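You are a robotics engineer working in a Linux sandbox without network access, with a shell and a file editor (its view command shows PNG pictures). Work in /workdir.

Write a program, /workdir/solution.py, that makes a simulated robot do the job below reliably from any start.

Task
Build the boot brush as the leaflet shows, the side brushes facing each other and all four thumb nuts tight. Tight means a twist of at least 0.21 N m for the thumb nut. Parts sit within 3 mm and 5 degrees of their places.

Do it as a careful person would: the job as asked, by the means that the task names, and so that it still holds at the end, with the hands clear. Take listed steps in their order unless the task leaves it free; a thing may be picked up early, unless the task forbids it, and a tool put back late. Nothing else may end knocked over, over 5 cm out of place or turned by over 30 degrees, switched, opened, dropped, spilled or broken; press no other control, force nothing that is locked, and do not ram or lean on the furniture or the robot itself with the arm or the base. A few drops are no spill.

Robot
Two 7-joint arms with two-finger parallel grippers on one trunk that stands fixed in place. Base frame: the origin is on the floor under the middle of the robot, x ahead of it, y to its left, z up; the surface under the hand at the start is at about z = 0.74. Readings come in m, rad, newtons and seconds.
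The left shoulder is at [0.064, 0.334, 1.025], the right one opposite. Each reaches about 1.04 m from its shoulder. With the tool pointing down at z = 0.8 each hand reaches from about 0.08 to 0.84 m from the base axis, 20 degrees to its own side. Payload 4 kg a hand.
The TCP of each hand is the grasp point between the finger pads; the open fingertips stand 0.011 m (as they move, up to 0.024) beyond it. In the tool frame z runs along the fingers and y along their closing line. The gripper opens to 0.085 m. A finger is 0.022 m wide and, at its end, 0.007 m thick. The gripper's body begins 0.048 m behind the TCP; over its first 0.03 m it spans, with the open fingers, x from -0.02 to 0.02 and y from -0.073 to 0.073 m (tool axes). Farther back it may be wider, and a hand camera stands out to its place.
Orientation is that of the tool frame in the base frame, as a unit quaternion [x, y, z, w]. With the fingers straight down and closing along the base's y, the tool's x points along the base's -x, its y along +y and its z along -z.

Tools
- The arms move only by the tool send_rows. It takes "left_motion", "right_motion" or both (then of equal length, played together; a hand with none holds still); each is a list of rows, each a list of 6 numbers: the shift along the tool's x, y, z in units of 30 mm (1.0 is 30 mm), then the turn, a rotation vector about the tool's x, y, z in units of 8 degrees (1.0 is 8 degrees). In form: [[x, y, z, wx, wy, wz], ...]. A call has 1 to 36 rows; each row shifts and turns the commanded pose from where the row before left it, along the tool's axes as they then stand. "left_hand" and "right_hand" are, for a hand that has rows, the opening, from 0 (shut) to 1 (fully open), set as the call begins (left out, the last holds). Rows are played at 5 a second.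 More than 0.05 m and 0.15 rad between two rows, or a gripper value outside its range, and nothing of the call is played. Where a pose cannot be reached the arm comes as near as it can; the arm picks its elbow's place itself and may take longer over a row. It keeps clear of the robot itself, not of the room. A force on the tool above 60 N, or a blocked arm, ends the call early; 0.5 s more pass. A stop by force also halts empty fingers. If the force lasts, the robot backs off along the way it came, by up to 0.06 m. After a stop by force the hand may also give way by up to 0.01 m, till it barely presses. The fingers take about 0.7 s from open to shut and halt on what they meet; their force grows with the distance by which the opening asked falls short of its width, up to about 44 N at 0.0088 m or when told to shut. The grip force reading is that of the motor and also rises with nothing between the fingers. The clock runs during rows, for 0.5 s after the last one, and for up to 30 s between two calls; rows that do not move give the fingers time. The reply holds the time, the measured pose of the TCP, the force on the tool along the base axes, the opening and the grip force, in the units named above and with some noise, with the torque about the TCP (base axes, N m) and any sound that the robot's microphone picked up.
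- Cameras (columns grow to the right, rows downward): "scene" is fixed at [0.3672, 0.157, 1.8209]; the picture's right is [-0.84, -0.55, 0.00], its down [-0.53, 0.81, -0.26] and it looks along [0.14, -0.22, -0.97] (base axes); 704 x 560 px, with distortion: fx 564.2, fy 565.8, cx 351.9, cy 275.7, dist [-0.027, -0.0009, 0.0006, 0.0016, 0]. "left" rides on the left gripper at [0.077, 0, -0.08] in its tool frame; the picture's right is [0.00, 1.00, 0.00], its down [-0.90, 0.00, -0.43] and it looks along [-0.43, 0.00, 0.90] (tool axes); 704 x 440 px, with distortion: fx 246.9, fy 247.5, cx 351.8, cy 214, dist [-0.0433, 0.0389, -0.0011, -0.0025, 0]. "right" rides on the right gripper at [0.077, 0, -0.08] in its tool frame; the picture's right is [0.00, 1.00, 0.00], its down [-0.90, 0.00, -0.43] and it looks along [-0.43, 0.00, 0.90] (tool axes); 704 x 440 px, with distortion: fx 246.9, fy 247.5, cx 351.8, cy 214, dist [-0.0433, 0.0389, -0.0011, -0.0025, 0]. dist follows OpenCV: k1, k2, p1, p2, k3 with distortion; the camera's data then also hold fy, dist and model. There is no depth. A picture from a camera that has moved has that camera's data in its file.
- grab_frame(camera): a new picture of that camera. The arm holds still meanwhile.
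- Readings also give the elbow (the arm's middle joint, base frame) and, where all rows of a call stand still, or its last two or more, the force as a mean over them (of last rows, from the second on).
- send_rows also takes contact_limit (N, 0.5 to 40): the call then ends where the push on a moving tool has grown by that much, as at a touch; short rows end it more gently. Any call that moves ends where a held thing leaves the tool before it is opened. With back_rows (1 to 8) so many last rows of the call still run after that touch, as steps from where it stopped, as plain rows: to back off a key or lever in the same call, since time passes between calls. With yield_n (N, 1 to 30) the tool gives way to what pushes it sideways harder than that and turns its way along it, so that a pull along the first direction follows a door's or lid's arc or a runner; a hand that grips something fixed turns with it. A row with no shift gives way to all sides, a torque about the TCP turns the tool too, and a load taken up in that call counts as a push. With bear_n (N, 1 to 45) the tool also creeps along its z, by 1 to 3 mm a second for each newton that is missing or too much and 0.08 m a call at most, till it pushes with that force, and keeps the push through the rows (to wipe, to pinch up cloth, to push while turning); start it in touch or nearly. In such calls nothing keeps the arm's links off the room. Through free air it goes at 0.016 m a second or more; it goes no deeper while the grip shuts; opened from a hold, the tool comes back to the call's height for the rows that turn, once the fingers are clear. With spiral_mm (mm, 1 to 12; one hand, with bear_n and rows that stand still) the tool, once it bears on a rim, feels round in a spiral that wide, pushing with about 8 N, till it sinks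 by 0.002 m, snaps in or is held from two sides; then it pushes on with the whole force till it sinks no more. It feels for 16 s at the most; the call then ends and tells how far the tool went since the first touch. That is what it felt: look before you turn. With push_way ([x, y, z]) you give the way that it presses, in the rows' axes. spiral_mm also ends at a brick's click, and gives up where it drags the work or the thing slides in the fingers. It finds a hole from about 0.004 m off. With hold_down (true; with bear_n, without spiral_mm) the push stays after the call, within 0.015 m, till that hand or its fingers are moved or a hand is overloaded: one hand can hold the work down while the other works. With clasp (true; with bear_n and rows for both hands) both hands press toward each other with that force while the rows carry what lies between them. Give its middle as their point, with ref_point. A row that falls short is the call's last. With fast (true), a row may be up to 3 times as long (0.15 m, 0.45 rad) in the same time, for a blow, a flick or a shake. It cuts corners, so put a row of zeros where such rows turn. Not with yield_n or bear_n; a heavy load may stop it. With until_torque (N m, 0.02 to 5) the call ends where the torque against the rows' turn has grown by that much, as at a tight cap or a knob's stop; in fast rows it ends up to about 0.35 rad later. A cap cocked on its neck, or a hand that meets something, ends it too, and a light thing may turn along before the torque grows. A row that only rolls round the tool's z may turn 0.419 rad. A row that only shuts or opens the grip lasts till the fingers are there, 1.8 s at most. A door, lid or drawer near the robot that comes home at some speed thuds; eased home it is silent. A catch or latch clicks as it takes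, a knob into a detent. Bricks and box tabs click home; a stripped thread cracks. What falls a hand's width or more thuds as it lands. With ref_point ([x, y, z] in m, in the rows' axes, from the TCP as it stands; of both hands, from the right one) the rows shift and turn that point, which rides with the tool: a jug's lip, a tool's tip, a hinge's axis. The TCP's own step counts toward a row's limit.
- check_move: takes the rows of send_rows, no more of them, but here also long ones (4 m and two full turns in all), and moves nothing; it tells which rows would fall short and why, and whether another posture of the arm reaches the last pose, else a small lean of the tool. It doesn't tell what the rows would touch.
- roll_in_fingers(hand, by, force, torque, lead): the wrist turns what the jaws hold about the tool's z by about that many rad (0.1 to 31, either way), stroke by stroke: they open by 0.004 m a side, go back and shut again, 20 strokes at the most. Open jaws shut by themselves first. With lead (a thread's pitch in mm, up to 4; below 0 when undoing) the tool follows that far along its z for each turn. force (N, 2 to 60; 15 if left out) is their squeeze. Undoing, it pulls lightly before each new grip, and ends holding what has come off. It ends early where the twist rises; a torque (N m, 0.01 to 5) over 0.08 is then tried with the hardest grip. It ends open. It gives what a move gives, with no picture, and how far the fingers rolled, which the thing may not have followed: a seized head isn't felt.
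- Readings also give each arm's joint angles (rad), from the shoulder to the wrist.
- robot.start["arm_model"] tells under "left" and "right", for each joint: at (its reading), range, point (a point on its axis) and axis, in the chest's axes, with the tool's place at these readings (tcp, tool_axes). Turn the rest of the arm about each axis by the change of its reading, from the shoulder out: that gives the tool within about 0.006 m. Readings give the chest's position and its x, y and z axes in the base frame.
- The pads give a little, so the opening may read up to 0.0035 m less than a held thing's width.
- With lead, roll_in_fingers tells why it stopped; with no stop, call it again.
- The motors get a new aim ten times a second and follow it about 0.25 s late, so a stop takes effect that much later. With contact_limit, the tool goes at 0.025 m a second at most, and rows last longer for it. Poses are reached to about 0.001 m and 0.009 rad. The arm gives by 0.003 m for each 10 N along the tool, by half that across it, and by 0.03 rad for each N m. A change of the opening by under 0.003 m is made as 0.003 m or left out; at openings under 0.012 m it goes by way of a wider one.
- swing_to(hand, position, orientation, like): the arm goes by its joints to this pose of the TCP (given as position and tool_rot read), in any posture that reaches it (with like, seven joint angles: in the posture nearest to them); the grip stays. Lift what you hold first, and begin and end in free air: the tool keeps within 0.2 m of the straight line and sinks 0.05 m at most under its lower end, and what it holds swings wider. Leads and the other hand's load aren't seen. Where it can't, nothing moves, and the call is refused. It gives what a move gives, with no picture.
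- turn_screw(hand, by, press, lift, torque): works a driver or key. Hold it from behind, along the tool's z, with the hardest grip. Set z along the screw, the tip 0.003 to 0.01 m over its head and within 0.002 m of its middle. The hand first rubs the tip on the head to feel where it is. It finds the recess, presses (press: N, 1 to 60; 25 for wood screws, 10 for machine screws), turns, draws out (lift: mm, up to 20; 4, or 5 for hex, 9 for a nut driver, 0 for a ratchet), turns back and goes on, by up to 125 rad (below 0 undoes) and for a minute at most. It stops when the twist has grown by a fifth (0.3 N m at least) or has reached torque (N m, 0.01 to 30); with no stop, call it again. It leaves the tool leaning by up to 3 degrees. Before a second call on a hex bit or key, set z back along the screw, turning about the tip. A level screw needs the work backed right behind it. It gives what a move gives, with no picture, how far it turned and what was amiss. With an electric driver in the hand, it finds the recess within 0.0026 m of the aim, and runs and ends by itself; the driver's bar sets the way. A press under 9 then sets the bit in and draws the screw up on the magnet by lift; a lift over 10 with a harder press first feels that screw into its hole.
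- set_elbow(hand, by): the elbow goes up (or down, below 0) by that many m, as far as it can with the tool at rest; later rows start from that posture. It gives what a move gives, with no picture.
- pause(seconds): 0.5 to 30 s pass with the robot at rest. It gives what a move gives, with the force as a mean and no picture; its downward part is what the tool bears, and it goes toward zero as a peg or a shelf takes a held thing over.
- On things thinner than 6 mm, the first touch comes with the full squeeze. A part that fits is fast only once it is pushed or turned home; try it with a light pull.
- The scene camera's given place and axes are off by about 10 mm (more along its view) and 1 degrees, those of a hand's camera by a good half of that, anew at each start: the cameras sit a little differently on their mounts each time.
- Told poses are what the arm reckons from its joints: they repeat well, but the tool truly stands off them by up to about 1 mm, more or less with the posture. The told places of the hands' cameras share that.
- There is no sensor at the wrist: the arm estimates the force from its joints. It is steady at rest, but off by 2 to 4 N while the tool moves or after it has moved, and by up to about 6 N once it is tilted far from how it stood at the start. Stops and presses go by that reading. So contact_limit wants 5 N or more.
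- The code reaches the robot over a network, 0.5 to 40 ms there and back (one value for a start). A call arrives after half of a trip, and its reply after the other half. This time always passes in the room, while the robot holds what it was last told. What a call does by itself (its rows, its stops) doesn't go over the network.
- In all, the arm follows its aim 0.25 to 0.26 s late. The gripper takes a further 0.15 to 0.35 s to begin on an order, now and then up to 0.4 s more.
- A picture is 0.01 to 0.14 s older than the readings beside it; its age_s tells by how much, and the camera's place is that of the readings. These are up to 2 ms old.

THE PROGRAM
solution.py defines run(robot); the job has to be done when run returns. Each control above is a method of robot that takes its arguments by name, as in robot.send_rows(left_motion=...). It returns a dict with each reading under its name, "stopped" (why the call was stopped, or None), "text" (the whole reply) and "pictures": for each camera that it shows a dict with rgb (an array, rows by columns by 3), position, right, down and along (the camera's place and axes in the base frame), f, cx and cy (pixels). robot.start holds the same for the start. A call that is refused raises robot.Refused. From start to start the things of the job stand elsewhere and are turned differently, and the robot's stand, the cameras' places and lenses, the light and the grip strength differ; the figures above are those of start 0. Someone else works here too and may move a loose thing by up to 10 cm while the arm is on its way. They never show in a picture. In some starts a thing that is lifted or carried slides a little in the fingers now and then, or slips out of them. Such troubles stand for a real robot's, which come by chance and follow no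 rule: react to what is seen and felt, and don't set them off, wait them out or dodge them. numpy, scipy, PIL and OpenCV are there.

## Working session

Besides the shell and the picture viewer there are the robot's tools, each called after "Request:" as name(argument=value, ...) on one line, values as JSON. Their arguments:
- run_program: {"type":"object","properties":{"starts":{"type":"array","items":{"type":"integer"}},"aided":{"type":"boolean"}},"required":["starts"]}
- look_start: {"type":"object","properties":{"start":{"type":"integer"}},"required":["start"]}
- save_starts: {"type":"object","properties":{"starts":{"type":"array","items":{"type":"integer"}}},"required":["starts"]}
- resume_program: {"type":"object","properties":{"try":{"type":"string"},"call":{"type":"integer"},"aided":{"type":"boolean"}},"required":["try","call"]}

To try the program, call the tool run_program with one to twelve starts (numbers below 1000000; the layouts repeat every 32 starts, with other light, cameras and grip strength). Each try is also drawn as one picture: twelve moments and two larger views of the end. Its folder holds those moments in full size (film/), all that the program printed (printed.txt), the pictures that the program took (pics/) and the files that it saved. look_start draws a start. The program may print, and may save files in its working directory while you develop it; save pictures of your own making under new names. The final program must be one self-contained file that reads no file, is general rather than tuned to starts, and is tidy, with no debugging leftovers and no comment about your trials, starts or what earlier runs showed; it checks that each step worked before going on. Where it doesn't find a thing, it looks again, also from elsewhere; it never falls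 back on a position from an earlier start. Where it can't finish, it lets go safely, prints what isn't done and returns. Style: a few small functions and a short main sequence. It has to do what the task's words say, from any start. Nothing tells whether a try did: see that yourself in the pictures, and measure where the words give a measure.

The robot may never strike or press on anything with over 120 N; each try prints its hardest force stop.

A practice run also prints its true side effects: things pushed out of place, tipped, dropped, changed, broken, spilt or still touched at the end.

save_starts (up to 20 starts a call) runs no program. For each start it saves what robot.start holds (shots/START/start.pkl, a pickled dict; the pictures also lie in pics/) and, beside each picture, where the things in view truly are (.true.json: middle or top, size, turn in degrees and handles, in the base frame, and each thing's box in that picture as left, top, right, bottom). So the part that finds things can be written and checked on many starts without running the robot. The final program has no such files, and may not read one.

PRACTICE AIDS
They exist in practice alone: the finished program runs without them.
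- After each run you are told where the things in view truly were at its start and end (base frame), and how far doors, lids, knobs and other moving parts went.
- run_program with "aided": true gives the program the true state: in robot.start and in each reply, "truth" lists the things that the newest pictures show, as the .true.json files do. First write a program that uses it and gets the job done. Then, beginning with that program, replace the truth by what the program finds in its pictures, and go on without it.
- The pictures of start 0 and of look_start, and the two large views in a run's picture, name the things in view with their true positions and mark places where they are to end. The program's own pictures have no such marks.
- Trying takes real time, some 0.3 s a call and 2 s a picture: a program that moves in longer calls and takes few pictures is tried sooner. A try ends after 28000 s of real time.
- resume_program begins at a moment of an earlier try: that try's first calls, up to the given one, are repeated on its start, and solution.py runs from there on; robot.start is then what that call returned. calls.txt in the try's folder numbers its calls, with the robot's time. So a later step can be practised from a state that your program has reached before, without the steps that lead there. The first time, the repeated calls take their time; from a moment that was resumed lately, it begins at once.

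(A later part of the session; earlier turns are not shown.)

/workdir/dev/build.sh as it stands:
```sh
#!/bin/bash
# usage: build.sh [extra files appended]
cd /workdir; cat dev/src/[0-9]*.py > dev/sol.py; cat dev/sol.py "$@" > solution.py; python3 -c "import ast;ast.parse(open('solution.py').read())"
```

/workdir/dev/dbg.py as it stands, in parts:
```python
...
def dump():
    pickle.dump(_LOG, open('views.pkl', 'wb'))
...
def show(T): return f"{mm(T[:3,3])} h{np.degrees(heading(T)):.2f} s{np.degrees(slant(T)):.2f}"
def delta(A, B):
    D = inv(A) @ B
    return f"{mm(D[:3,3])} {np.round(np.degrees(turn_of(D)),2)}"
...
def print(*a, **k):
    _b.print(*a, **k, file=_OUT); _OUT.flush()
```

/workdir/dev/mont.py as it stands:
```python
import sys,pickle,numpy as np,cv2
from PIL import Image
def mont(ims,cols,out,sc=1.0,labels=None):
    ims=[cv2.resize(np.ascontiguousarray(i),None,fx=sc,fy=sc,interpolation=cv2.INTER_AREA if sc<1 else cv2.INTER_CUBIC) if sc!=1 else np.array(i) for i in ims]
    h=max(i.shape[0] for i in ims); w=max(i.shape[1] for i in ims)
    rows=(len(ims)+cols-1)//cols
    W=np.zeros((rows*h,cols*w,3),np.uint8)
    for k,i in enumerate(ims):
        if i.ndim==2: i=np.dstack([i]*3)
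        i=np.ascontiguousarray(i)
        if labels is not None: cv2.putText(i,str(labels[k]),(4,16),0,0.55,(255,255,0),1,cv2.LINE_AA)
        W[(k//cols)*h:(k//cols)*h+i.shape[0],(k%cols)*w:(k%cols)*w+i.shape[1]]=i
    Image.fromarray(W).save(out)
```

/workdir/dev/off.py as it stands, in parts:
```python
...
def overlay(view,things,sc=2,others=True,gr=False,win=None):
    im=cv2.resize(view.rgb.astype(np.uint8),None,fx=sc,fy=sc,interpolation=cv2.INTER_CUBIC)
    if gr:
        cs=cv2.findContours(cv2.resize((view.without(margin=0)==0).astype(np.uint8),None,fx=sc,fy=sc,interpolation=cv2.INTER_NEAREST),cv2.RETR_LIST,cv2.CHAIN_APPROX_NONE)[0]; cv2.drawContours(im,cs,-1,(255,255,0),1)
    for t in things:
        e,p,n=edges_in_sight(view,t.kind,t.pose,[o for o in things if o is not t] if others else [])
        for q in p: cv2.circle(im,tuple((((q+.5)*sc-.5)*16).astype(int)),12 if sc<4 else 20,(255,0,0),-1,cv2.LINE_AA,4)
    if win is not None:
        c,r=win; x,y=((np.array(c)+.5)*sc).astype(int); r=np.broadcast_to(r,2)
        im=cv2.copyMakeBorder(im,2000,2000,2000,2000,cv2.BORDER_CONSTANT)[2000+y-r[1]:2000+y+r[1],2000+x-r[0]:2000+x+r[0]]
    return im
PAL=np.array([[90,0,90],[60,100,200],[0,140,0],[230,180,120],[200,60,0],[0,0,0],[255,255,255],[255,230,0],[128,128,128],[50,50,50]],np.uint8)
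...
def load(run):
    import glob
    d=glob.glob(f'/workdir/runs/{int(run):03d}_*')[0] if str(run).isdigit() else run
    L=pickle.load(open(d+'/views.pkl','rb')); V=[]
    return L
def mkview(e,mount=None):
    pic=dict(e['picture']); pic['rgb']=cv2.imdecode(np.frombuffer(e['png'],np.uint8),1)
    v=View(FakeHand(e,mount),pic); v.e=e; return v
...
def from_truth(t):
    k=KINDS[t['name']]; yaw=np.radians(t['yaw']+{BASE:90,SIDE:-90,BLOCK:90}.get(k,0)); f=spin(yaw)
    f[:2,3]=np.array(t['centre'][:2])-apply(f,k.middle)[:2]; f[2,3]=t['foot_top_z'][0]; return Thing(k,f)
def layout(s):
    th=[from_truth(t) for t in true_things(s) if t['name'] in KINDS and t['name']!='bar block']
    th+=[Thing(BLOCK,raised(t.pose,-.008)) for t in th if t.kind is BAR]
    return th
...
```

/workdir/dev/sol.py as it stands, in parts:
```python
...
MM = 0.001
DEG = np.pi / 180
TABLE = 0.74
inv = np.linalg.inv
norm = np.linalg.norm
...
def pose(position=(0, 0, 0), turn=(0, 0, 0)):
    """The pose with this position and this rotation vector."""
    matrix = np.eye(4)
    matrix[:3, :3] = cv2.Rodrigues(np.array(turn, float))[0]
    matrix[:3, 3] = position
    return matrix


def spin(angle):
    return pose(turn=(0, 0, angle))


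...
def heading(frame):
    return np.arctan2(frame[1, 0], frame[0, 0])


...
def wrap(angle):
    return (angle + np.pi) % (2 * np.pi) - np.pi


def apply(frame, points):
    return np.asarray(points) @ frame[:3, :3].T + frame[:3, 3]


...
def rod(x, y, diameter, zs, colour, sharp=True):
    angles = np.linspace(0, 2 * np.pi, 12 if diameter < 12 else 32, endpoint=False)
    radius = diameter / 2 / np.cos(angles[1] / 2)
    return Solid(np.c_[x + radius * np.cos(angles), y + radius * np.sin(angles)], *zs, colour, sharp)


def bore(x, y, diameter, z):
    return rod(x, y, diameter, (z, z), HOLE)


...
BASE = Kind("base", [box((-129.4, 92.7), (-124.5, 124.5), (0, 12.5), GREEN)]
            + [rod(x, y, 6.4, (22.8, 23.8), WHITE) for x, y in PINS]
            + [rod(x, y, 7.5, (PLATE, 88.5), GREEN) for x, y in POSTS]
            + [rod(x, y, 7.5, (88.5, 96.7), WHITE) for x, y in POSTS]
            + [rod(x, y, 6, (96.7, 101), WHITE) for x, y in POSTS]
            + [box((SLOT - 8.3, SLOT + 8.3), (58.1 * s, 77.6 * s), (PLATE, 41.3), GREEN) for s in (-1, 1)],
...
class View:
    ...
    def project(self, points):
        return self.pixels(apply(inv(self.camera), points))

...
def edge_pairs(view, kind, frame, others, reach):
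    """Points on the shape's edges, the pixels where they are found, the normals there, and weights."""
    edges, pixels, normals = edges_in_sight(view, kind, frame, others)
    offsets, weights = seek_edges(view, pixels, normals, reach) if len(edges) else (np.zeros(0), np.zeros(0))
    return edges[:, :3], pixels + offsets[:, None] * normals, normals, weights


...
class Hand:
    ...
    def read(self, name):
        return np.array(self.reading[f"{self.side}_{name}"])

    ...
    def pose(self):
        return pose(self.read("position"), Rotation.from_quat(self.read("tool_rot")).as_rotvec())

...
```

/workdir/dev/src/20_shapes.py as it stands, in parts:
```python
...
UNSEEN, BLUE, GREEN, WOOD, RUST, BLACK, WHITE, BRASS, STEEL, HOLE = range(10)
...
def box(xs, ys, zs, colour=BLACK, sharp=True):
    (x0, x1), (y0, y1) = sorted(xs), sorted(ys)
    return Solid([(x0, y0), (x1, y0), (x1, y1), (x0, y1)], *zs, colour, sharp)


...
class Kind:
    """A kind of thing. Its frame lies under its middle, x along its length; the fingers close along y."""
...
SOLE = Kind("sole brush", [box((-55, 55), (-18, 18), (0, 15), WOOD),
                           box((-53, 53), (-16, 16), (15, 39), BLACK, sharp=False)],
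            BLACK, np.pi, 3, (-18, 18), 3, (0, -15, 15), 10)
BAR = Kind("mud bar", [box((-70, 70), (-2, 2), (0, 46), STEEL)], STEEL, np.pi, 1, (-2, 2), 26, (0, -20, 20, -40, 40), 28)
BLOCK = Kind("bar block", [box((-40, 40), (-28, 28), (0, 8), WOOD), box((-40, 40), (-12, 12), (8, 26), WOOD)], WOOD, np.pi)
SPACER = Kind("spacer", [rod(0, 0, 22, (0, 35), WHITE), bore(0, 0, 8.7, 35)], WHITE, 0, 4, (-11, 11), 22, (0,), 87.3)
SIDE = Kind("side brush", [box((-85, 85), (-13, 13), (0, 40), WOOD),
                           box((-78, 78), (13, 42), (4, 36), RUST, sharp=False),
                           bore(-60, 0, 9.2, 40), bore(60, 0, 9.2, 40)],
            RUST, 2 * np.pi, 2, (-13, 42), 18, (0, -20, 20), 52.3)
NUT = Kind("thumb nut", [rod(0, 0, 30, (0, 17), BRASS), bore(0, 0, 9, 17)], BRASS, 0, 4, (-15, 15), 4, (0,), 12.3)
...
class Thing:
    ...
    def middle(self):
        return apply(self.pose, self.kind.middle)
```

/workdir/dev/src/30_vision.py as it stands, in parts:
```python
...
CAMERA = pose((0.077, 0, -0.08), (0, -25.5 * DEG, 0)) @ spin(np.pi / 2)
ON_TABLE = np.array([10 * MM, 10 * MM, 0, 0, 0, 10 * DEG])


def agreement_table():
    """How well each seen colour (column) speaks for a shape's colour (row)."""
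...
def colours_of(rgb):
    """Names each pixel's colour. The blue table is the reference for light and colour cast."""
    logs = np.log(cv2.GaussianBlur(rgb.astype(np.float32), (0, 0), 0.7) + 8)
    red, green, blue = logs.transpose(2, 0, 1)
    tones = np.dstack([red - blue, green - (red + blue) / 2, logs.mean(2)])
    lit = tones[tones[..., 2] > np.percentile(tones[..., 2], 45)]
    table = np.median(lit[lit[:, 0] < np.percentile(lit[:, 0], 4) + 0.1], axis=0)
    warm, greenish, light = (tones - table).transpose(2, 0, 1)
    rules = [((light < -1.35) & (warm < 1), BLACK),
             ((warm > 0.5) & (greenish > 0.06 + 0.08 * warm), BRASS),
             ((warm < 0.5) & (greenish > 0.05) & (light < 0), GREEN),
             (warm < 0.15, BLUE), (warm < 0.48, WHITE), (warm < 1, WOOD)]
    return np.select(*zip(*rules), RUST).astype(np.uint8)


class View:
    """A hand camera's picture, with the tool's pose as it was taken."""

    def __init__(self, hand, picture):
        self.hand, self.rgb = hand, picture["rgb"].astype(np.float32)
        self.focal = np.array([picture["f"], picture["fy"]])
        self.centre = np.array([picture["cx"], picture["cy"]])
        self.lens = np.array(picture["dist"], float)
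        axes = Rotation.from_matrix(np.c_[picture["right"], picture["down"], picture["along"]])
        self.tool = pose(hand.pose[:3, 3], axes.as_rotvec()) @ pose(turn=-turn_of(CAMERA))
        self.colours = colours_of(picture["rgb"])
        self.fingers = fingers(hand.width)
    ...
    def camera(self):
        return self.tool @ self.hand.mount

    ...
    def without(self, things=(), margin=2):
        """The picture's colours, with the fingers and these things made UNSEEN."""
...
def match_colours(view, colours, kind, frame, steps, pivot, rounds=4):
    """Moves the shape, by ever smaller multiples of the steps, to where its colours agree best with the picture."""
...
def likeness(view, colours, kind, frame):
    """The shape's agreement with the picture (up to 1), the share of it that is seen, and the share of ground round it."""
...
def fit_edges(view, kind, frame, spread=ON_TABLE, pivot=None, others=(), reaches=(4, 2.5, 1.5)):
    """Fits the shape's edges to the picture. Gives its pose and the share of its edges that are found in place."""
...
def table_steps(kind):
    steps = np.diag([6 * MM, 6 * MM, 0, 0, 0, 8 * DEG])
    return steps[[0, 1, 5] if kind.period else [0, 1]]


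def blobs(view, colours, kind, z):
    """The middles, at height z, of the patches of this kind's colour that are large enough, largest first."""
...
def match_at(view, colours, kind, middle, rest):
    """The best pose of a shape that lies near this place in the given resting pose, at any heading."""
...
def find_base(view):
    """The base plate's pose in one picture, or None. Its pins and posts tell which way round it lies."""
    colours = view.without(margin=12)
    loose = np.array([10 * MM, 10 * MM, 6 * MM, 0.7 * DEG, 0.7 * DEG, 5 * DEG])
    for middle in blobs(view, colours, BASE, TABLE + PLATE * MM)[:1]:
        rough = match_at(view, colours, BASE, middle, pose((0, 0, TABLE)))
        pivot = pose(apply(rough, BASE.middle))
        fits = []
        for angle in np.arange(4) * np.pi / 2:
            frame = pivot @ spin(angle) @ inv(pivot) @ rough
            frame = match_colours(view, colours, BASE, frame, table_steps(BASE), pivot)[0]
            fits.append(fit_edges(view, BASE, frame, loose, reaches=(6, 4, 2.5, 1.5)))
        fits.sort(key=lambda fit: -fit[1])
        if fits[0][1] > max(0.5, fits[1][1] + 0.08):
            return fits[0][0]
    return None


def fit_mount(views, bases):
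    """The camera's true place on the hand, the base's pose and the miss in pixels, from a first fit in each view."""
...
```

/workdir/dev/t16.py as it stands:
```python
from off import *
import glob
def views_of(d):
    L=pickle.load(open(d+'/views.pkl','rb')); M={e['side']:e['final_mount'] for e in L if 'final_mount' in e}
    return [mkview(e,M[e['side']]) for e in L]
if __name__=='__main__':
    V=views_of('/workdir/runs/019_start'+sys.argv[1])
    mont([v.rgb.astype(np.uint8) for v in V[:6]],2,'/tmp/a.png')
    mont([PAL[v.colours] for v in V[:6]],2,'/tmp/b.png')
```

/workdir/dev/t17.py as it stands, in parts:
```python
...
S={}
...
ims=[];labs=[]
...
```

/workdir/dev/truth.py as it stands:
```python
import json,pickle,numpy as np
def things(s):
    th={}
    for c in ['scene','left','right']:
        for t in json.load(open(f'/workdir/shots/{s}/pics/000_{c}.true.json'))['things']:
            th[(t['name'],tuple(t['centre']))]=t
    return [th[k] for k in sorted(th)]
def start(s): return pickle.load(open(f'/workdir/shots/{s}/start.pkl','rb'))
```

View /tmp/a.png

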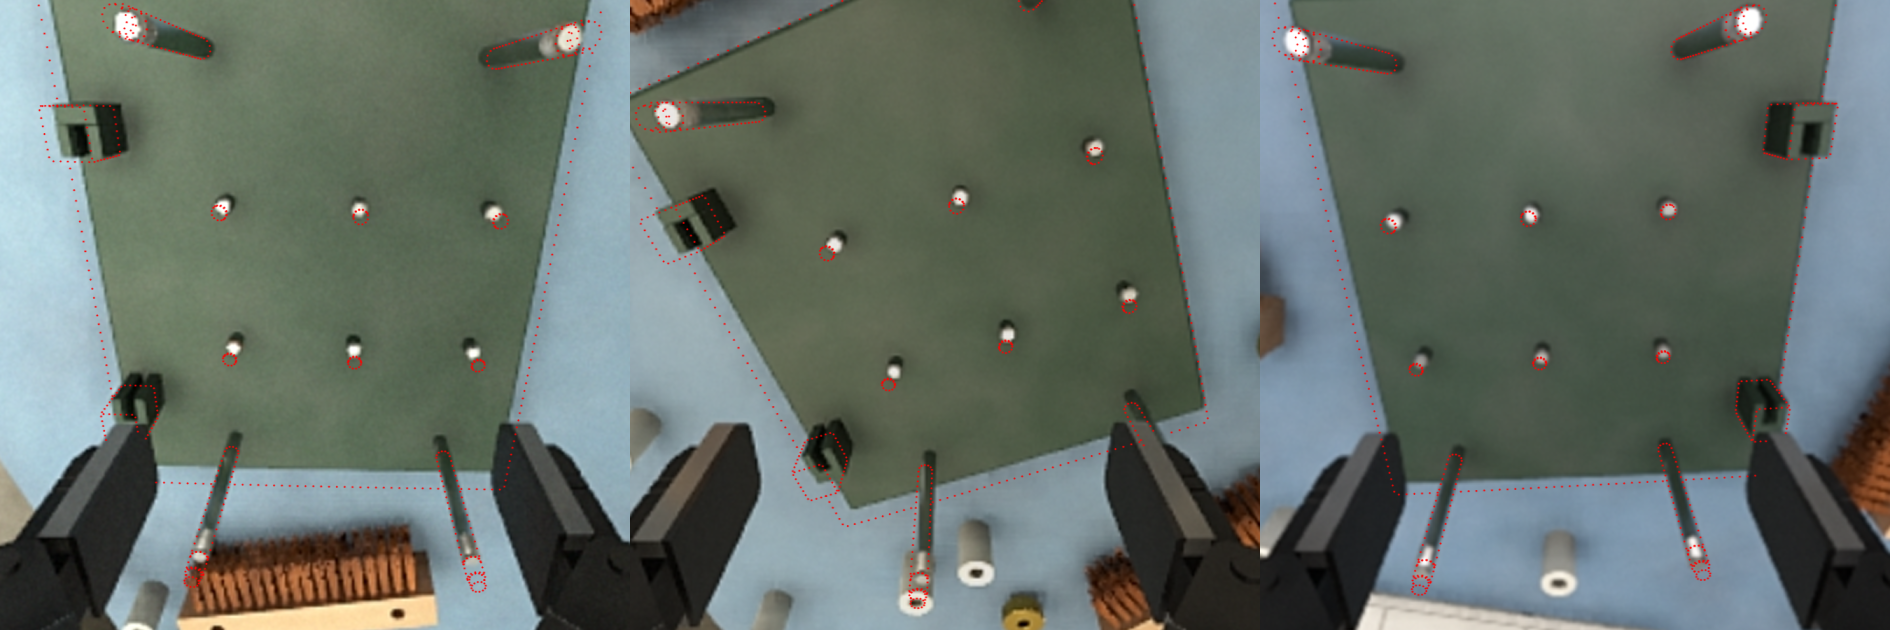

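```bash
cd /workdir/dev; python3 - <<'EOF'
s=open('src/30_vision.py').read()
s=s.replace("""            frame = match_colours(view, colours, BASE, frame, table_steps(BASE), pivot)[0]
""","""            frame = match_colours(view, colours, BASE, frame, STEPS[[0, 1, 2, 5]], pivot)[0]
""")
s=s.replace("""    steps = np.diag([6 * MM, 6 * MM, 0, 0, 0, 8 * DEG])
    return steps[[0, 1, 5] if kind.period else [0, 1]]""","""    return STEPS[[0, 1, 5] if kind.period else [0, 1]]""")
s=s.replace("""10 * DEG])

""","""10 * DEG])
STEPS = np.diag([6 * MM] * 3 + [8 * DEG] * 3)

""",1)
open('src/30_vision.py','w').write(s)
EOF
./build.sh; cat > t19.py <<'EOF'
from t16 import *
from multiprocessing import Pool
def one(d):
    L=pickle.load(open(d+'/views.pkl','rb')); out=d[-9:]
    for ks in (range(6,11),range(11,16)):
        V=[mkview(L[k],CAMERA) for k in ks]; B=[find_base(v) for v in V]
        Q=[0 if b is None else fit_edges(v,BASE,b,reaches=(1.5,))[1] for v,b in zip(V,B)]
        g=[k for k in range(5) if B[k] is not None]
        m,f,miss=fit_mount([V[k] for k in g],[B[k] for k in g])
        out+=f'\n  {np.round(Q,2)} {delta(CAMERA,m)} {show(f)} {miss:.2f}'
        L[ks[-1]]['final_mount']=m; L[ks[-1]]['base']=f
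    pickle.dump(L,open(d+'/views.pkl','wb'))
    return out
if __name__=='__main__':
    for o in Pool(2).imap(one,sorted(glob.glob('/workdir/runs/019*')+glob.glob('/workdir/runs/020*'))): print(o)
EOF
time OMP_NUM_THREADS=1 OPENBLAS_NUM_THREADS=1 python3 t19.py
```

```text
9_start10
  [0.89 0.88 0.93 0.89 0.87] [-0.68 -0.12  7.56] [-0.43 -0.16 -0.31] [630.22 108.01 740.  ] h89.57 s0.00 0.27
  [0.89 0.89 0.93 0.89 0.84] [-0.24 -1.98 -1.23] [-0.56 -0.33  0.16] [629.99 107.16 740.  ] h89.53 s0.00 0.28
9_start17
  [0.89 0.92 0.89 0.87 0.8 ] [-0.38 -1.01  3.64] [ 0.2   0.41 -0.52] [596.54 -22.84 740.  ] h-102.77 s0.00 0.29
  [0.88 0.83 0.91 0.86 0.81] [10.01 -1.26 -2.93] [-0.34 -0.06  0.62] [596.69 -22.34 740.  ] h-102.85 s0.00 0.29
19_start2
  [0.91 0.92 0.9  0.91 0.81] [-5.37  1.36  3.78] [ 0.12  0.21 -0.37] [632.43  70.24 740.  ] h-91.79 s0.00 0.25
  [0.86 0.91 0.87 0.88 0.82] [-4.66  0.44 -5.75] [-0.21  0.11 -0.09] [631.5   70.38 740.  ] h-92.20 s0.00 0.33
9_start23
  [0.9  0.89 0.93 0.9  0.84] [-1.41 -5.18  2.33] [ 0.28 -0.17  0.29] [562.76  56.01 740.  ] h3.45 s0.00 0.27
  [0.9  0.9  0.94 0.9  0.85] [-4.55 -2.99 -4.58] [-0.38  0.49  0.57] [563.08  56.28 740.  ] h3.50 s0.00 0.28
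9_start31
  [0.92 0.89 0.89 0.91 0.89] [-1.04 -0.8  -7.45] [-0.27 -0.2  -0.39] [492.48  33.53 740.  ] h-179.48 s0.00 0.27
  [0.88 0.9  0.9  0.9  0.89] [-0.56  4.62 -3.29] [ 0.   -0.71  0.12] [492.48  33.66 740.  ] h-179.70 s0.00 0.25
19_start4
  [0.91 0.95 0.93 0.91 0.87] [-1.01  0.49  7.59] [ 0.36 -0.16  0.16] [554.44 -56.91 740.  ] h-83.76 s0.00 0.24
  [0.86 0.88 0.86 0.93 0.85] [ 6.04 -0.72  0.87] [ 0.19  0.28 -0.36] [554.16 -56.92 740.  ] h-83.88 s0.00 0.27
_start101
  [0.88 0.86 0.92 0.88 0.85] [ 0.06 -0.46 -1.12] [ 0.43  0.02 -0.16] [565.74  35.54 740.  ] h6.94 s0.00 0.30
  [0.87 0.88 0.89 0.88 0.85] [ 2.77 -5.58 -0.99] [-0.47 -0.33  0.65] [567.6   35.08 740.  ] h5.86 s0.00 0.29
_start102
  [0.88 0.93 0.93 0.89 0.88] [ 2.72 -1.84 -0.53] [-1.35 -0.17 -0.06] [ 599.69 -166.84  740.  ] h-16.02 s0.00 0.28
  [0.9  0.88 0.91 0.9  0.83] [  4.3    1.18 -13.39] [-0.33  0.02 -0.06] [ 599.15 -167.23  740.  ] h-16.02 s0.00 0.27
_start103
  [0.9  0.86 0.95 0.93 0.9 ] [ 0.66 -1.87 -4.48] [-0.72 -0.02 -0.33] [ 570.15 -100.88  740.  ] h-0.36 s0.00 0.26
  [0.86 0.88 0.9  0.81 0.81] [ 1.22  5.11 -6.51] [0.09 0.25 0.25] [ 570.02 -101.5   740.  ] h-0.63 s0.00 0.27
_start104
  [0.92 0.91 0.92 0.88 0.88] [ 0.1  -0.18  2.91] [ 0.57  0.44 -0.33] [657.9    2.05 740.  ] h-173.75 s0.00 0.26
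  [0.92 0.87 0.89 0.86 0.85] [-0.73  4.7   6.9 ] [-0.26  0.25 -0.06] [657.3    0.99 740.  ] h-173.88 s0.00 0.27
_start107
  [0.85 0.89 0.93 0.85 0.85] [ 1.06 -7.42  2.06] [ 0.07  0.32 -0.1 ] [616.77  49.97 740.  ] h0.11 s0.00 0.26
  [0.92 0.88 0.91 0.91 0.88] [ 3.97 -9.05 -0.25] [-0.57  0.16 -0.73] [617.25  50.83 740.  ] h0.24 s0.00 0.30
_start109
  [0.89 0.85 0.91 0.91 0.8 ] [ 5.06 -0.24 -2.04] [-0.12  0.27  0.32] [620.94  21.44 740.  ] h-167.23 s0.00 0.27
  [0.91 0.9  0.88 0.87 0.85] [ 6.35  1.06 -1.89] [-0.57  0.04  0.2 ] [620.6   20.56 740.  ] h-167.34 s0.00 0.27
_start112
  [0.88 0.89 0.92 0.91 0.87] [3.72 4.55 0.04] [ 0.44 -0.1  -0.42] [558.84  39.15 740.  ] h91.41 s0.00 0.27
  [0.87 0.93 0.88 0.87 0.85] [-6.05 -1.73 -3.33] [-0.27 -0.13  0.34] [558.92  39.02 740.  ] h91.37 s0.00 0.28
_start120
  [0.82 0.   0.   0.84 0.82] [-0.21  2.22 -3.63] [-0.14 -0.1   0.07] [ 729.98 -191.01  740.  ] h-0.13 s0.00 0.31
  [0.9  0.88 0.94 0.91 0.85] [ 4.46  2.24 -9.18] [-0.13  0.06  0.04] [ 729.23 -191.52  740.  ] h-0.09 s0.00 0.25
_start121
  [0.89 0.88 0.94 0.9  0.87] [-4.59 -1.05 -3.34] [-0.02  0.2   0.16] [567.25  50.97 740.  ] h-0.02 s0.00 0.28
  [0.9  0.9  0.94 0.89 0.86] [ -3.14  -1.14 -10.12] [0.73 0.15 0.1 ] [566.56  50.32 740.  ] h0.13 s0.00 0.27
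_start123
  [0.9  0.91 0.93 0.91 0.87] [0.68 1.63 4.87] [ 0.18 -0.49 -0.15] [614.59  48.52 740.  ] h-1.02 s0.00 0.29
  [0.86 0.89 0.91 0.9  0.88] [ 4.34 -1.39 -8.63] [ 0.3   0.51 -1.1 ] [614.5   48.48 740.  ] h-0.84 s0.00 0.30
0_start97
  [0.88 0.93 0.91 0.87 0.83] [ -2.19   0.08 -11.29] [-0.31  0.07  0.15] [582.66  25.72 740.  ] h-80.24 s0.00 0.27
  [0.89 0.93 0.86 0.91 0.88] [10.4   0.81 -5.66] [ 0.18  0.84 -0.08] [583.11  26.53 740.  ] h-79.99 s0.00 0.30
0_start99
  [0.88 0.88 0.93 0.89 0.87] [-0.93 -0.1  -7.13] [-0.33  0.38  0.35] [617.16 -50.   740.  ] h0.04 s0.00 0.26
  [0.9  0.91 0.93 0.9  0.88] [ 2.06  0.1  -5.67] [ 0.31 -0.03  0.81] [617.47 -50.42 740.  ] h-0.12 s0.00 0.27
real	1m20.155s
user	2m37.579s
sys	0m0.551s
```

```bash
cd /workdir/dev; python3 - <<'EOF'
s=open('src/30_vision.py').read()
old=s[s.index("    rules = [((light < -1.35)"):s.index("class View:")]
new='''    rules = [((light < -1.35) & (warm < 1), BLACK),
             ((warm > 0.4) & (greenish > 0.06 + 0.08 * warm) & (warm + light / 4 > 0.4), BRASS),
             ((warm < 0.5) & (greenish > 0.05) & (light < 0), GREEN),
             (warm < 0.15, BLUE), ((light < -0.95) & (warm < 0.9), BLACK),
             (warm + 2 * np.maximum(greenish, 0) < 0.48, WHITE), (warm < 1, WOOD)]
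    colours = np.select(*zip(*rules), RUST).astype(np.uint8)
    return colours * outline_of(cv2.erode(np.isin(colours, (BLUE, GREEN)).astype(np.uint8), np.ones((9, 9))), 9)


def outline_of(mask, pen=1):
    """The mask's convex hull, filled."""
    hull = np.zeros(mask.shape, np.uint8)
    if mask.any():
        cv2.fillConvexPoly(hull, cv2.convexHull(cv2.findNonZero(mask)), 1)
    return cv2.dilate(hull, np.ones((pen, pen)))


'''
s=s.replace(old,new).replace('''"""Names each pixel's colour. The blue table is the reference for light and colour cast."""''','''"""Names each pixel's colour. The blue table is the reference for light and colour cast; beyond it, all is UNSEEN."""''')
open('src/30_vision.py','w').write(s)
s=open('src/20_shapes.py').read()
s=s.replace('''SPACER = Kind(''','''RACK = Kind("mud bar in its block", BLOCK.solids + [box((-70, 70), (-2, 2), (8, 54), STEEL)], WOOD, np.pi)
SPACER = Kind(''')
open('src/20_shapes.py','w').write(s)
EOF
./build.sh; cat >> off.py <<'EOF'
import glob
def views_of(d):
    L=pickle.load(open(d+'/views.pkl','rb')); M={e['side']:e['final_mount'] for e in L if 'final_mount' in e}
    return [mkview(e,M.get(e['side'])) for e in L]
def survey_dirs(): return sorted(glob.glob('/workdir/runs/019*')+glob.glob('/workdir/runs/020*'))
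def racked(s):
    th=layout(s%32)
    return [Thing(RACK,t.pose) if t.kind is BLOCK else t for t in th if t.kind is not BAR]
def err(kind,a,b):
    d=norm((apply(a,kind.middle)-apply(b,kind.middle))[:2])*1000
    r=abs(wrap((heading(a)-heading(b))*2*np.pi/kind.period))*kind.period/2/np.pi/DEG if kind.period else 0
    return d,r
EOF
cat > t20.py <<'EOF'
from off import *
from multiprocessing import Pool
def refit(view,kind,frame,others,colours):
    frame=match_colours(view,colours,kind,frame,table_steps(kind),pose(apply(frame,kind.middle)),rounds=3)[0]
    f2,q=fit_edges(view,kind,frame,others=others)
    return frame,f2,q,likeness(view,colours,kind,f2)
def one(d):
    s=int(d.split('start')[1]); V=views_of(d); th=racked(s); rng=np.random.default_rng(s); R=[]
    for vi,v in enumerate(V):
        for t in th:
            if t.kind is BASE: continue
            if apply(inv(v.camera),t.middle)[2]<.05: continue
            others=[o for o in th if o is not t and apply(inv(v.camera),o.middle)[2]>.03]
            col=v.without(others)
            if likeness(v,col,t.kind,t.pose)[1]<.3: continue
            f0=pose((*rng.normal(0,.003,2),0))@t.pose@spin(rng.normal(0,3*DEG))
            f1,f2,q,l=refit(v,t.kind,f0,others,col)
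            R.append((s,vi,t.kind.name,1,norm(t.middle-v.camera[:3,3]),*err(t.kind,f1,t.pose),*err(t.kind,f2,t.pose),q,*l))
        # false candidates
        others=[o for o in th if apply(inv(v.camera),o.middle)[2]>.03]; col=v.without(others)
        for kind in (SIDE,SOLE,RACK,NUT,SPACER):
            for m in blobs(v,col,kind,TABLE+kind.middle[2]):
                if not(.25<m[0]<1.15 and abs(m[1])<.8): continue
                f=match_at(v,col,kind,m,pose((0,0,TABLE))); f2,q=fit_edges(v,kind,f,others=others)
                R.append((s,vi,kind.name,0,norm(f2[:3,3]-v.camera[:3,3]),*f2[:2,3],0,0,q,*likeness(v,col,kind,f2)))
    return R
if __name__=='__main__':
    R=sum(Pool(2).map(one,survey_dirs()),[]); pickle.dump(R,open('/tmp/R.pkl','wb'))
EOF
cat > t21.py <<'EOF'
import pickle,numpy as np
np.set_printoptions(precision=2,suppress=True,linewidth=200)
R=pickle.load(open('/tmp/R.pkl','rb'))
for name in sorted({r[2] for r in R}):
    P=np.array([r[4:] for r in R if r[2]==name and r[3]]); N=[r for r in R if r[2]==name and not r[3]]
    print(name,len(P),len(N))
    for lab,m in (('near',(P[:,0]<.33)&(P[:,7]>.7)),('mid',(P[:,0]>=.33)&(P[:,0]<.5)&(P[:,7]>.7)),('far',(P[:,0]>=.5)&(P[:,7]>.7)),('part',P[:,7]<=.7)):
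        if not m.any(): continue
        Q=P[m]; print(f'  {lab} n{m.sum()} colour err {np.percentile(Q[:,1],[50,95,100])} {np.percentile(Q[:,2],[50,100])} edge err {np.percentile(Q[:,3],[50,95,100])} {np.percentile(Q[:,4],[50,100])} q {np.percentile(Q[:,5],[0,5,50])} agree {np.percentile(Q[:,6],[0,5,50])} ground {np.percentile(Q[:,8],[0,5,50])}')
    for r in sorted([r for r in N if r[11]>.4 and r[12]>.25 and r[10]>.2],key=lambda r:-r[10]-r[12])[:6]: print('   neg',r[0],r[1],np.array(r[4:]))
EOF
time OMP_NUM_THREADS=1 OPENBLAS_NUM_THREADS=1 python3 t20.py; python3 t21.py
```

```text
mud bar in its block 77 90
  near n3 colour err [5.03 5.49 5.54] [0.86 5.52] edge err [0.33 4.61 5.08] [0.52 0.98] q [0.41 0.43 0.6 ] agree [0.64 0.64 0.67] ground [0.78 0.8  1.  ]
  mid n36 colour err [ 1.74  5.72 12.45] [ 0.64 19.55] edge err [ 1.11  4.66 11.83] [ 0.23 19.3 ] q [0.24 0.62 0.79] agree [0.65 0.66 0.72] ground [0.43 0.92 1.  ]
  far n1 colour err [1.92 1.92 1.92] [0.01 0.01] edge err [0.36 0.36 0.36] [0.2 0.2] q [0.8 0.8 0.8] agree [0.73 0.73 0.73] ground [1. 1. 1.]
  part n37 colour err [2.68 6.49 9.34] [1.46 7.08] edge err [1.32 7.54 8.42] [0.38 6.79] q [0.31 0.42 0.78] agree [0.63 0.66 0.78] ground [0.75 0.86 1.  ]
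   neg 101 11 [ 0.55  0.92 -0.12  0.    0.    0.41  0.61  0.45  0.73]
   neg 120 15 [ 0.49  1.02 -0.24  0.    0.    0.59  0.68  0.5   0.53]
   neg 101 9 [ 0.48  0.9  -0.11  0.    0.    0.46  0.54  0.46  0.58]
   neg 2 6 [ 0.52  0.91 -0.25  0.    0.    0.21  0.48  0.51  0.61]
   neg 101 2 [ 0.63  0.9  -0.17  0.    0.    0.3   0.69  0.75  0.39]
   neg 31 12 [ 0.53  0.92 -0.09  0.    0.    0.38  0.64  0.52  0.42]
side brush 361 0
  near n98 colour err [2.06 4.15 6.54] [0.7  1.75] edge err [1.21 5.   6.45] [0.35 1.89] q [0.29 0.39 0.81] agree [0.67 0.75 0.83] ground [0.63 0.89 1.  ]
  mid n172 colour err [ 3.21  8.   11.9 ] [0.71 4.43] edge err [1.83 6.09 7.38] [0.37 2.8 ] q [0.34 0.45 0.75] agree [0.68 0.74 0.82] ground [0.66 0.86 1.  ]
  far n7 colour err [ 3.63  9.99 10.51] [0.73 1.64] edge err [4.18 7.58 8.19] [0.87 4.36] q [0.66 0.66 0.69] agree [0.74 0.75 0.83] ground [0.91 0.93 1.  ]
  part n84 colour err [ 4.48  8.76 10.4 ] [1.01 6.81] edge err [ 3.55  8.37 11.02] [0.54 4.43] q [0.   0.41 0.73] agree [0.49 0.66 0.82] ground [0.65 0.77 1.  ]
sole brush 352 20
  near n24 colour err [ 1.37  5.21 10.98] [0.6  1.73] edge err [ 0.99  5.57 10.06] [0.24 3.48] q [0.48 0.69 0.93] agree [0.5  0.53 0.62] ground [0.69 0.89 1.  ]
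  mid n189 colour err [ 2.24  8.26 19.36] [0.83 3.6 ] edge err [ 1.55  8.18 20.14] [0.4 9.5] q [0.44 0.61 0.86] agree [0.38 0.46 0.59] ground [0.36 0.81 0.99]
  far n26 colour err [ 4.12 14.84 17.98] [1.02 4.68] edge err [ 1.86 13.17 22.39] [0.63 8.28] q [0.57 0.58 0.79] agree [0.47 0.5  0.65] ground [0.76 0.84 1.  ]
  part n113 colour err [ 4.46  9.87 19.46] [ 1.09 12.27] edge err [ 2.23 10.87 17.45] [0.53 9.19] q [0.   0.48 0.81] agree [0.42 0.59 0.77] ground [0.48 0.73 0.99]
   neg 4 1 [0.5  0.38 0.57 0.   0.   0.56 0.81 0.92 0.44]
   neg 4 1 [0.51 0.35 0.57 0.   0.   0.36 0.71 1.01 0.27]
spacer 498 246
  near n62 colour err [1.12 3.28 3.91] [0. 0.] edge err [0.83 3.25 3.34] [0. 0.] q [0.78 0.83 0.91] agree [0.59 0.72 0.83] ground [0.78 0.89 1.  ]
  mid n294 colour err [ 1.75  5.84 11.31] [0. 0.] edge err [ 0.88  3.32 12.86] [0. 0.] q [0.4  0.79 0.91] agree [0.41 0.54 0.77] ground [0.63 0.84 1.  ]
  far n60 colour err [ 3.64  8.48 11.98] [0. 0.] edge err [1.6  3.24 7.44] [0. 0.] q [0.8  0.87 0.95] agree [0.33 0.49 0.73] ground [0.8  0.93 1.  ]
  part n82 colour err [ 2.89  8.9  18.  ] [0. 0.] edge err [ 1.21  9.27 12.51] [0. 0.] q [0.   0.   0.93] agree [0.31 0.55 0.81] ground [0.76 0.87 1.  ]
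   neg 102 15 [ 0.49  0.78 -0.05  0.    0.    0.44  1.    0.43  0.73]
   neg 101 14 [ 0.46  0.81 -0.12  0.    0.    0.49  0.88  1.    0.74]
   neg 4 9 [ 0.47  0.9  -0.21  0.    0.    0.44  0.95  0.51  0.62]
   neg 120 6 [ 0.48  0.93 -0.17  0.    0.    0.    1.    0.44  0.5 ]
   neg 10 8 [ 0.48  0.34 -0.08  0.    0.    0.34  0.96  0.43  0.53]
   neg 10 13 [ 0.47  0.34 -0.06  0.    0.    0.29  0.97  0.41  0.51]
thumb nut 400 35
  near n32 colour err [1.47 5.64 8.84] [0. 0.] edge err [ 1.14  4.98 10.37] [0. 0.] q [0.39 0.45 0.79] agree [-0.57  0.4   0.47] ground [0.72 1.   1.  ]
  mid n232 colour err [ 3.03 11.98 14.44] [0. 0.] edge err [ 1.56  9.74 12.37] [0. 0.] q [0.31 0.42 0.8 ] agree [-0.81 -0.43  0.36] ground [0.72 0.87 1.  ]
  far n55 colour err [10.67 15.94 16.78] [0. 0.] edge err [ 7.61 13.87 16.78] [0. 0.] q [0.   0.   0.72] agree [0.01 0.08 0.27] ground [0.96 1.   1.  ]
  part n81 colour err [ 8.98 16.06 22.79] [0. 0.] edge err [ 7.09 16.06 22.79] [0. 0.] q [0.   0.   0.61] agree [-0.12  0.16  0.61] ground [0.7  0.89 1.  ]
   neg 120 2 [0.53 1.05 0.46 0.   0.   0.41 0.92 0.96 0.52]
   neg 102 2 [0.48 0.99 0.42 0.   0.   0.58 0.95 1.09 0.28]
   neg 103 2 [0.5  0.99 0.46 0.   0.   0.58 0.96 1.09 0.27]
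real	0m32.995s
user	1m4.063s
sys	0m0.998s
```

```bash
cd /workdir/dev; cat > t22.py <<'EOF'
from off import *
R=pickle.load(open('/tmp/R.pkl','rb')); name=sys.argv[1]; col=int(sys.argv[2]); sg=float(sys.argv[3]); rad=int(sys.argv[4]); sc=120//rad
P=sorted([r for r in R if r[2]==name and r[3] and r[11]>.7],key=lambda r:sg*r[col])
seen=set(); ims=[]; labs=[]; C={}
for r in P:
    if sum(k[0]==r[0] for k in seen)>=2 or r[:2] in seen: continue
    seen.add(r[:2]); d=[d for d in survey_dirs() if d.endswith('start%d'%r[0])][0]
    V=C.setdefault(d,views_of(d)); v=V[r[1]]
    t=min([t for t in racked(r[0]) if t.kind.name==name],key=lambda t:abs(norm(t.middle-v.camera[:3,3])-r[4]))
    c=v.project(t.middle[None])[0]
    ims.append(overlay(v,[t],sc,win=(c,120))); v2=mkview(v.e); v2.rgb=PAL[v.colours].astype(np.float32); ims.append(overlay(v2,[],sc,win=(c,120))); labs+=[f'{r[0]} v{r[1]} {r[col]:.2f}','']
    if len(ims)>=32: break
mont(ims,8,'/tmp/a.png',labels=labs,sc=.9)
EOF
python3 t22.py "thumb nut" 10 1 20
```

```text
bash:  3665 Killed                     python3 t22.py "thumb nut" 10 1 20
```

```bash
cd /workdir/dev; sed -i 's/V=C.setdefault(d,views_of(d)); v=V\[r\[1\]\]/v=view_of(d,r[1])/' t22.py; cat >> off.py <<'EOF'
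def view_of(d,k):
    L=pickle.load(open(d+'/views.pkl','rb')); M={e['side']:e['final_mount'] for e in L if 'final_mount' in e}
    return mkview(L[k],M.get(L[k]['side']))
EOF
python3 - <<'EOF'
s=open('/workdir/dev/off.py').read()
s=s.replace("im=cv2.copyMakeBorder(im,2000,2000,2000,2000,cv2.BORDER_CONSTANT)[2000+y-r[1]:2000+y+r[1],2000+x-r[0]:2000+x+r[0]]","im=cv2.warpAffine(im,np.float32([[1,0,r[0]-x],[0,1,r[1]-y]]),(int(2*r[0]),int(2*r[1])))")
open('/workdir/dev/off.py','w').write(s)
EOF
python3 t22.py "thumb nut" 10 1 20
```

```text
(no output)
```

View /tmp/a.png

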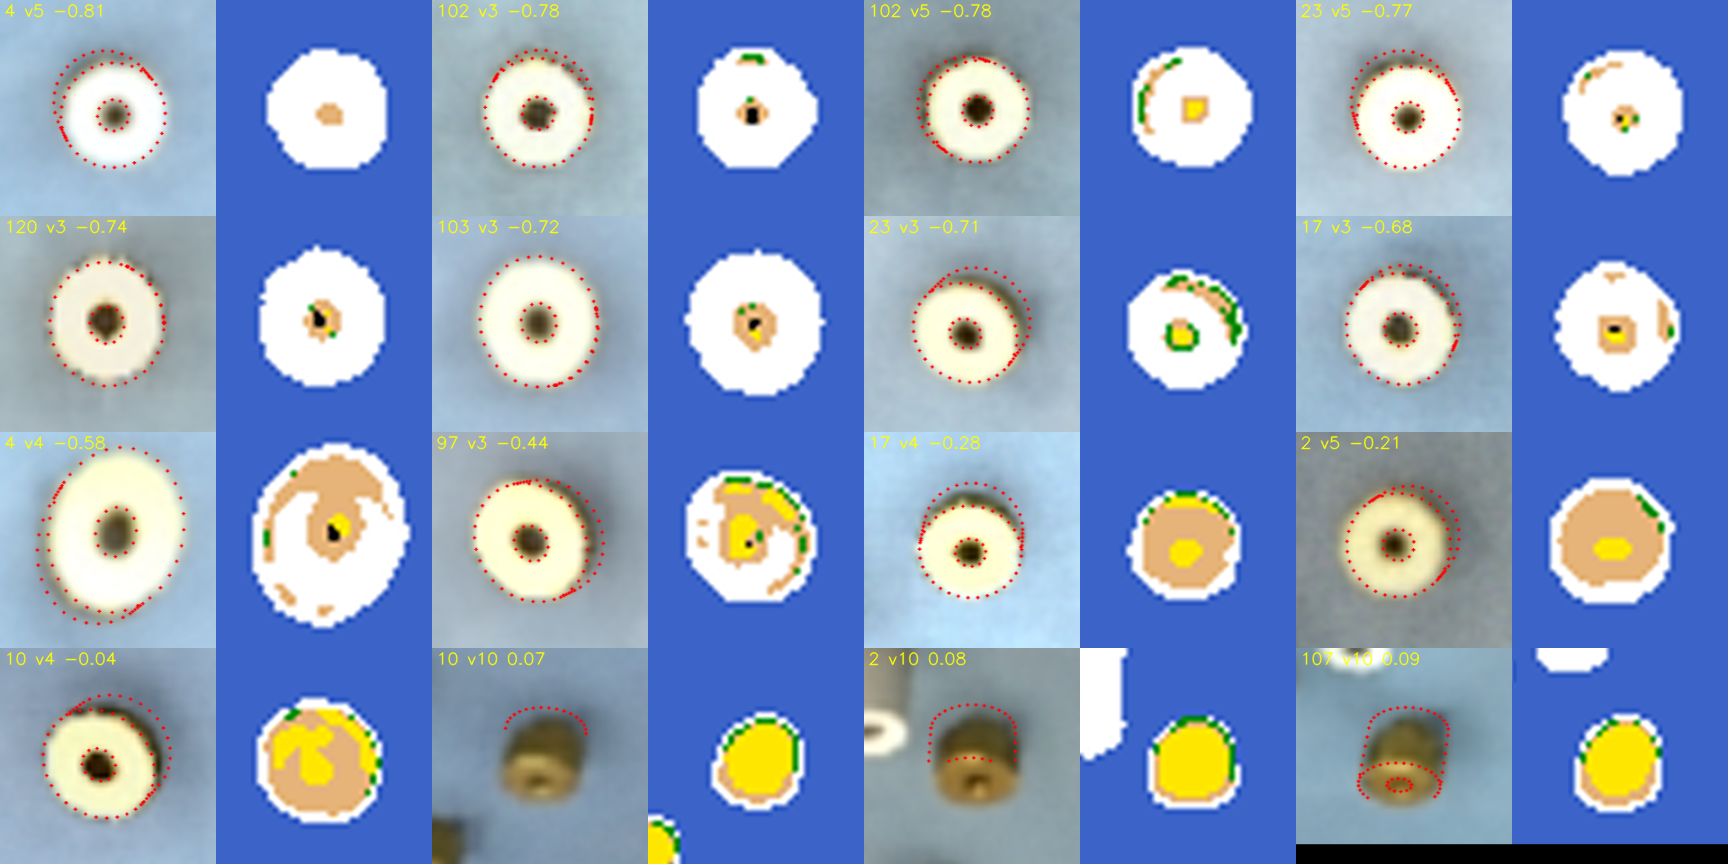

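```bash
cd /workdir/dev; cat > t23.py <<'EOF'
from off import *
R=pickle.load(open('/tmp/R.pkl','rb')); name='thumb nut'
P=sorted([r for r in R if r[2]==name and r[3] and r[11]>.9],key=lambda r:r[4])
ims=[];labs=[]
for r in P[:10]:
    d=[d for d in survey_dirs() if d.endswith('start%d'%r[0])][0]; v=view_of(d,r[1])
    t=min([t for t in racked(r[0]) if t.kind.name==name],key=lambda t:abs(norm(t.middle-v.camera[:3,3])-r[4]))
    ims.append(overlay(v,[t],4,win=(v.project(t.middle[None])[0],160))); labs.append(f'{r[0]} {r[1]} {r[4]:.2f}')
for run in (16,17,18):
    for e in load(run):
        if e['note'].get('load') and e['note']['load'][0]==name or 'nut' in str(e['note'].get('n')):
            print(run,e['note'].get('n'))
mont(ims,5,'/tmp/a.png',labels=labs)
for run in range(9,19):
    try: print(run,[(e['note'].get('n'),e['note'].get('load') and e['note']['load'][0]) for e in load(run)][-8:])
    except Exception as e: pass
EOF
python3 t23.py
```

```text
16 hover
16 x
16 x
16 x
9 [('bar', None), ('sole', None), ('sole', None), ('sole', None), ('sole', None), ('side', None), ('side', None), ('side', None)]
10 [(None, None), (None, None), (None, None), (None, None), (None, None)]
11 [(None, None), (None, None), (None, None), (None, None), (None, None)]
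12 [('after', None), ('pre', None), ('hover', 'spacer'), ('after', None), ('pre', None), ('hover', 'spacer'), ('after', None), ('pre', None)]
13 [('x', None), ('x', None), ('x', None), ('x', None), ('x', None), ('x', None), ('x', None)]
14 [('pre', None), ('hover', 'side brush'), ('pre', None), ('pre', None), ('hover', 'thumb nut'), ('x', 'thumb nut')]
15 [('x', None), ('pre', None), ('hover', 'thumb nut'), ('x', 'thumb nut')]
16 [('pre', None), ('hover', 'side brush'), ('pre', None), ('hover', 'thumb nut'), ('x', 'thumb nut'), ('x', 'thumb nut'), ('x', 'thumb nut')]
17 [('x', None), ('x', None)]
18 [('x', None), ('x', None), ('x', None), ('x', None), ('x', None), ('x', None), ('x', None), ('x', None)]
```

```bash
cd /workdir/dev; cat >> t23.py <<'EOF'
for run,k in ((15,-3),(15,-2),(15,-1),(16,-5),(16,-4)):
    v=mkview(load(run)[k]); tt=[from_truth(t) for t in v.e['truth'] if t['name']==name]; t=min(tt,key=lambda t:norm(t.middle-v.tool[:3,3]))
    ims.append(overlay(v,[t],3,win=(v.project(t.middle[None])[0],160))); labs.append(f'{run} {k}')
mont(ims,5,'/tmp/a.png',labels=labs)
EOF
python3 t23.py >/dev/null
```

```text
(no output)
```

View /tmp/a.png

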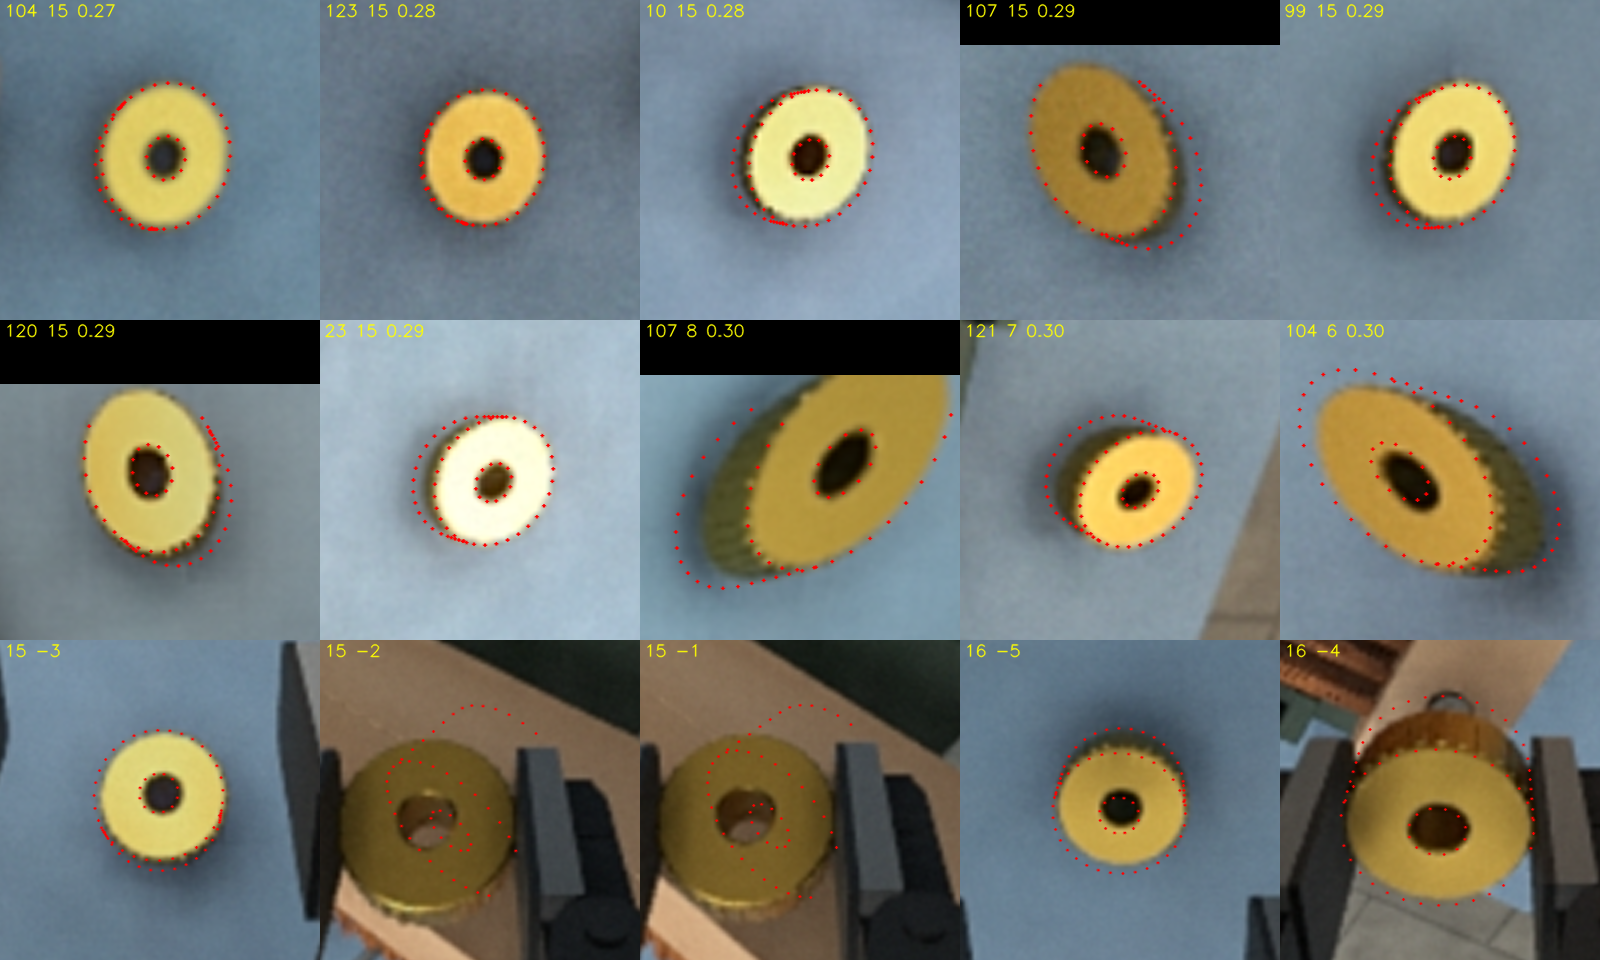

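```bash
cd /workdir/dev; cat > t24.py <<'EOF'
from off import *
R=pickle.load(open('/tmp/R.pkl','rb')); name='thumb nut'
P=sorted([r for r in R if r[2]==name and r[3] and r[11]>.9],key=lambda r:r[4])[:40]
D=[]
for r in P:
    d=[d for d in survey_dirs() if d.endswith('start%d'%r[0])][0]; v=view_of(d,r[1])
    t=min([t for t in racked(r[0]) if t.kind.name==name],key=lambda t:abs(norm(t.middle-v.camera[:3,3])-r[4])); D.append((v,t.pose))
def sc(p):
    K=Kind('n',[rod(0,0,p[0],(p[1],16.5),BRASS),bore(0,0,p[2],16.5)],BRASS,0); S=[];Q=[]
    for v,f in D:
        f,q=fit_edges(v,K,f); pts,found,n,w=edge_pairs(v,K,f,(),1.5); m=((v.project(apply(f,pts))-found)*n).sum(1)
        S.append(np.mean(np.minimum(m**2,1))); Q.append(q)
    return np.mean(S),np.mean(Q)
p=[29.5,4.5,8.6]
for it in range(2):
  for k,vals in enumerate(([28.8,29.1,29.4,29.7,30],[3,3.5,4,4.5,5,5.5,6],[8,8.3,8.6,8.9])):
    r=[sc(p[:k]+[x]+p[k+1:]) for x in vals]; p[k]=vals[np.argmin([a for a,b in r])]; print(k,np.round(r,3).T,p)
EOF
python3 t24.py | tail -8
```

```text
2 [[0.157 0.146 0.139 0.149]
 [0.936 0.939 0.941 0.936]] [28.8, 5.5, 8.6]
0 [[0.139 0.148 0.183 0.256 0.347]
 [0.941 0.946 0.948 0.944 0.924]] [28.8, 5.5, 8.6]
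1 [[0.256 0.236 0.204 0.172 0.145 0.139 0.151]
 [0.841 0.873 0.9   0.926 0.942 0.941 0.937]] [28.8, 5.5, 8.6]
2 [[0.157 0.146 0.139 0.149]
 [0.936 0.939 0.941 0.936]] [28.8, 5.5, 8.6]
```

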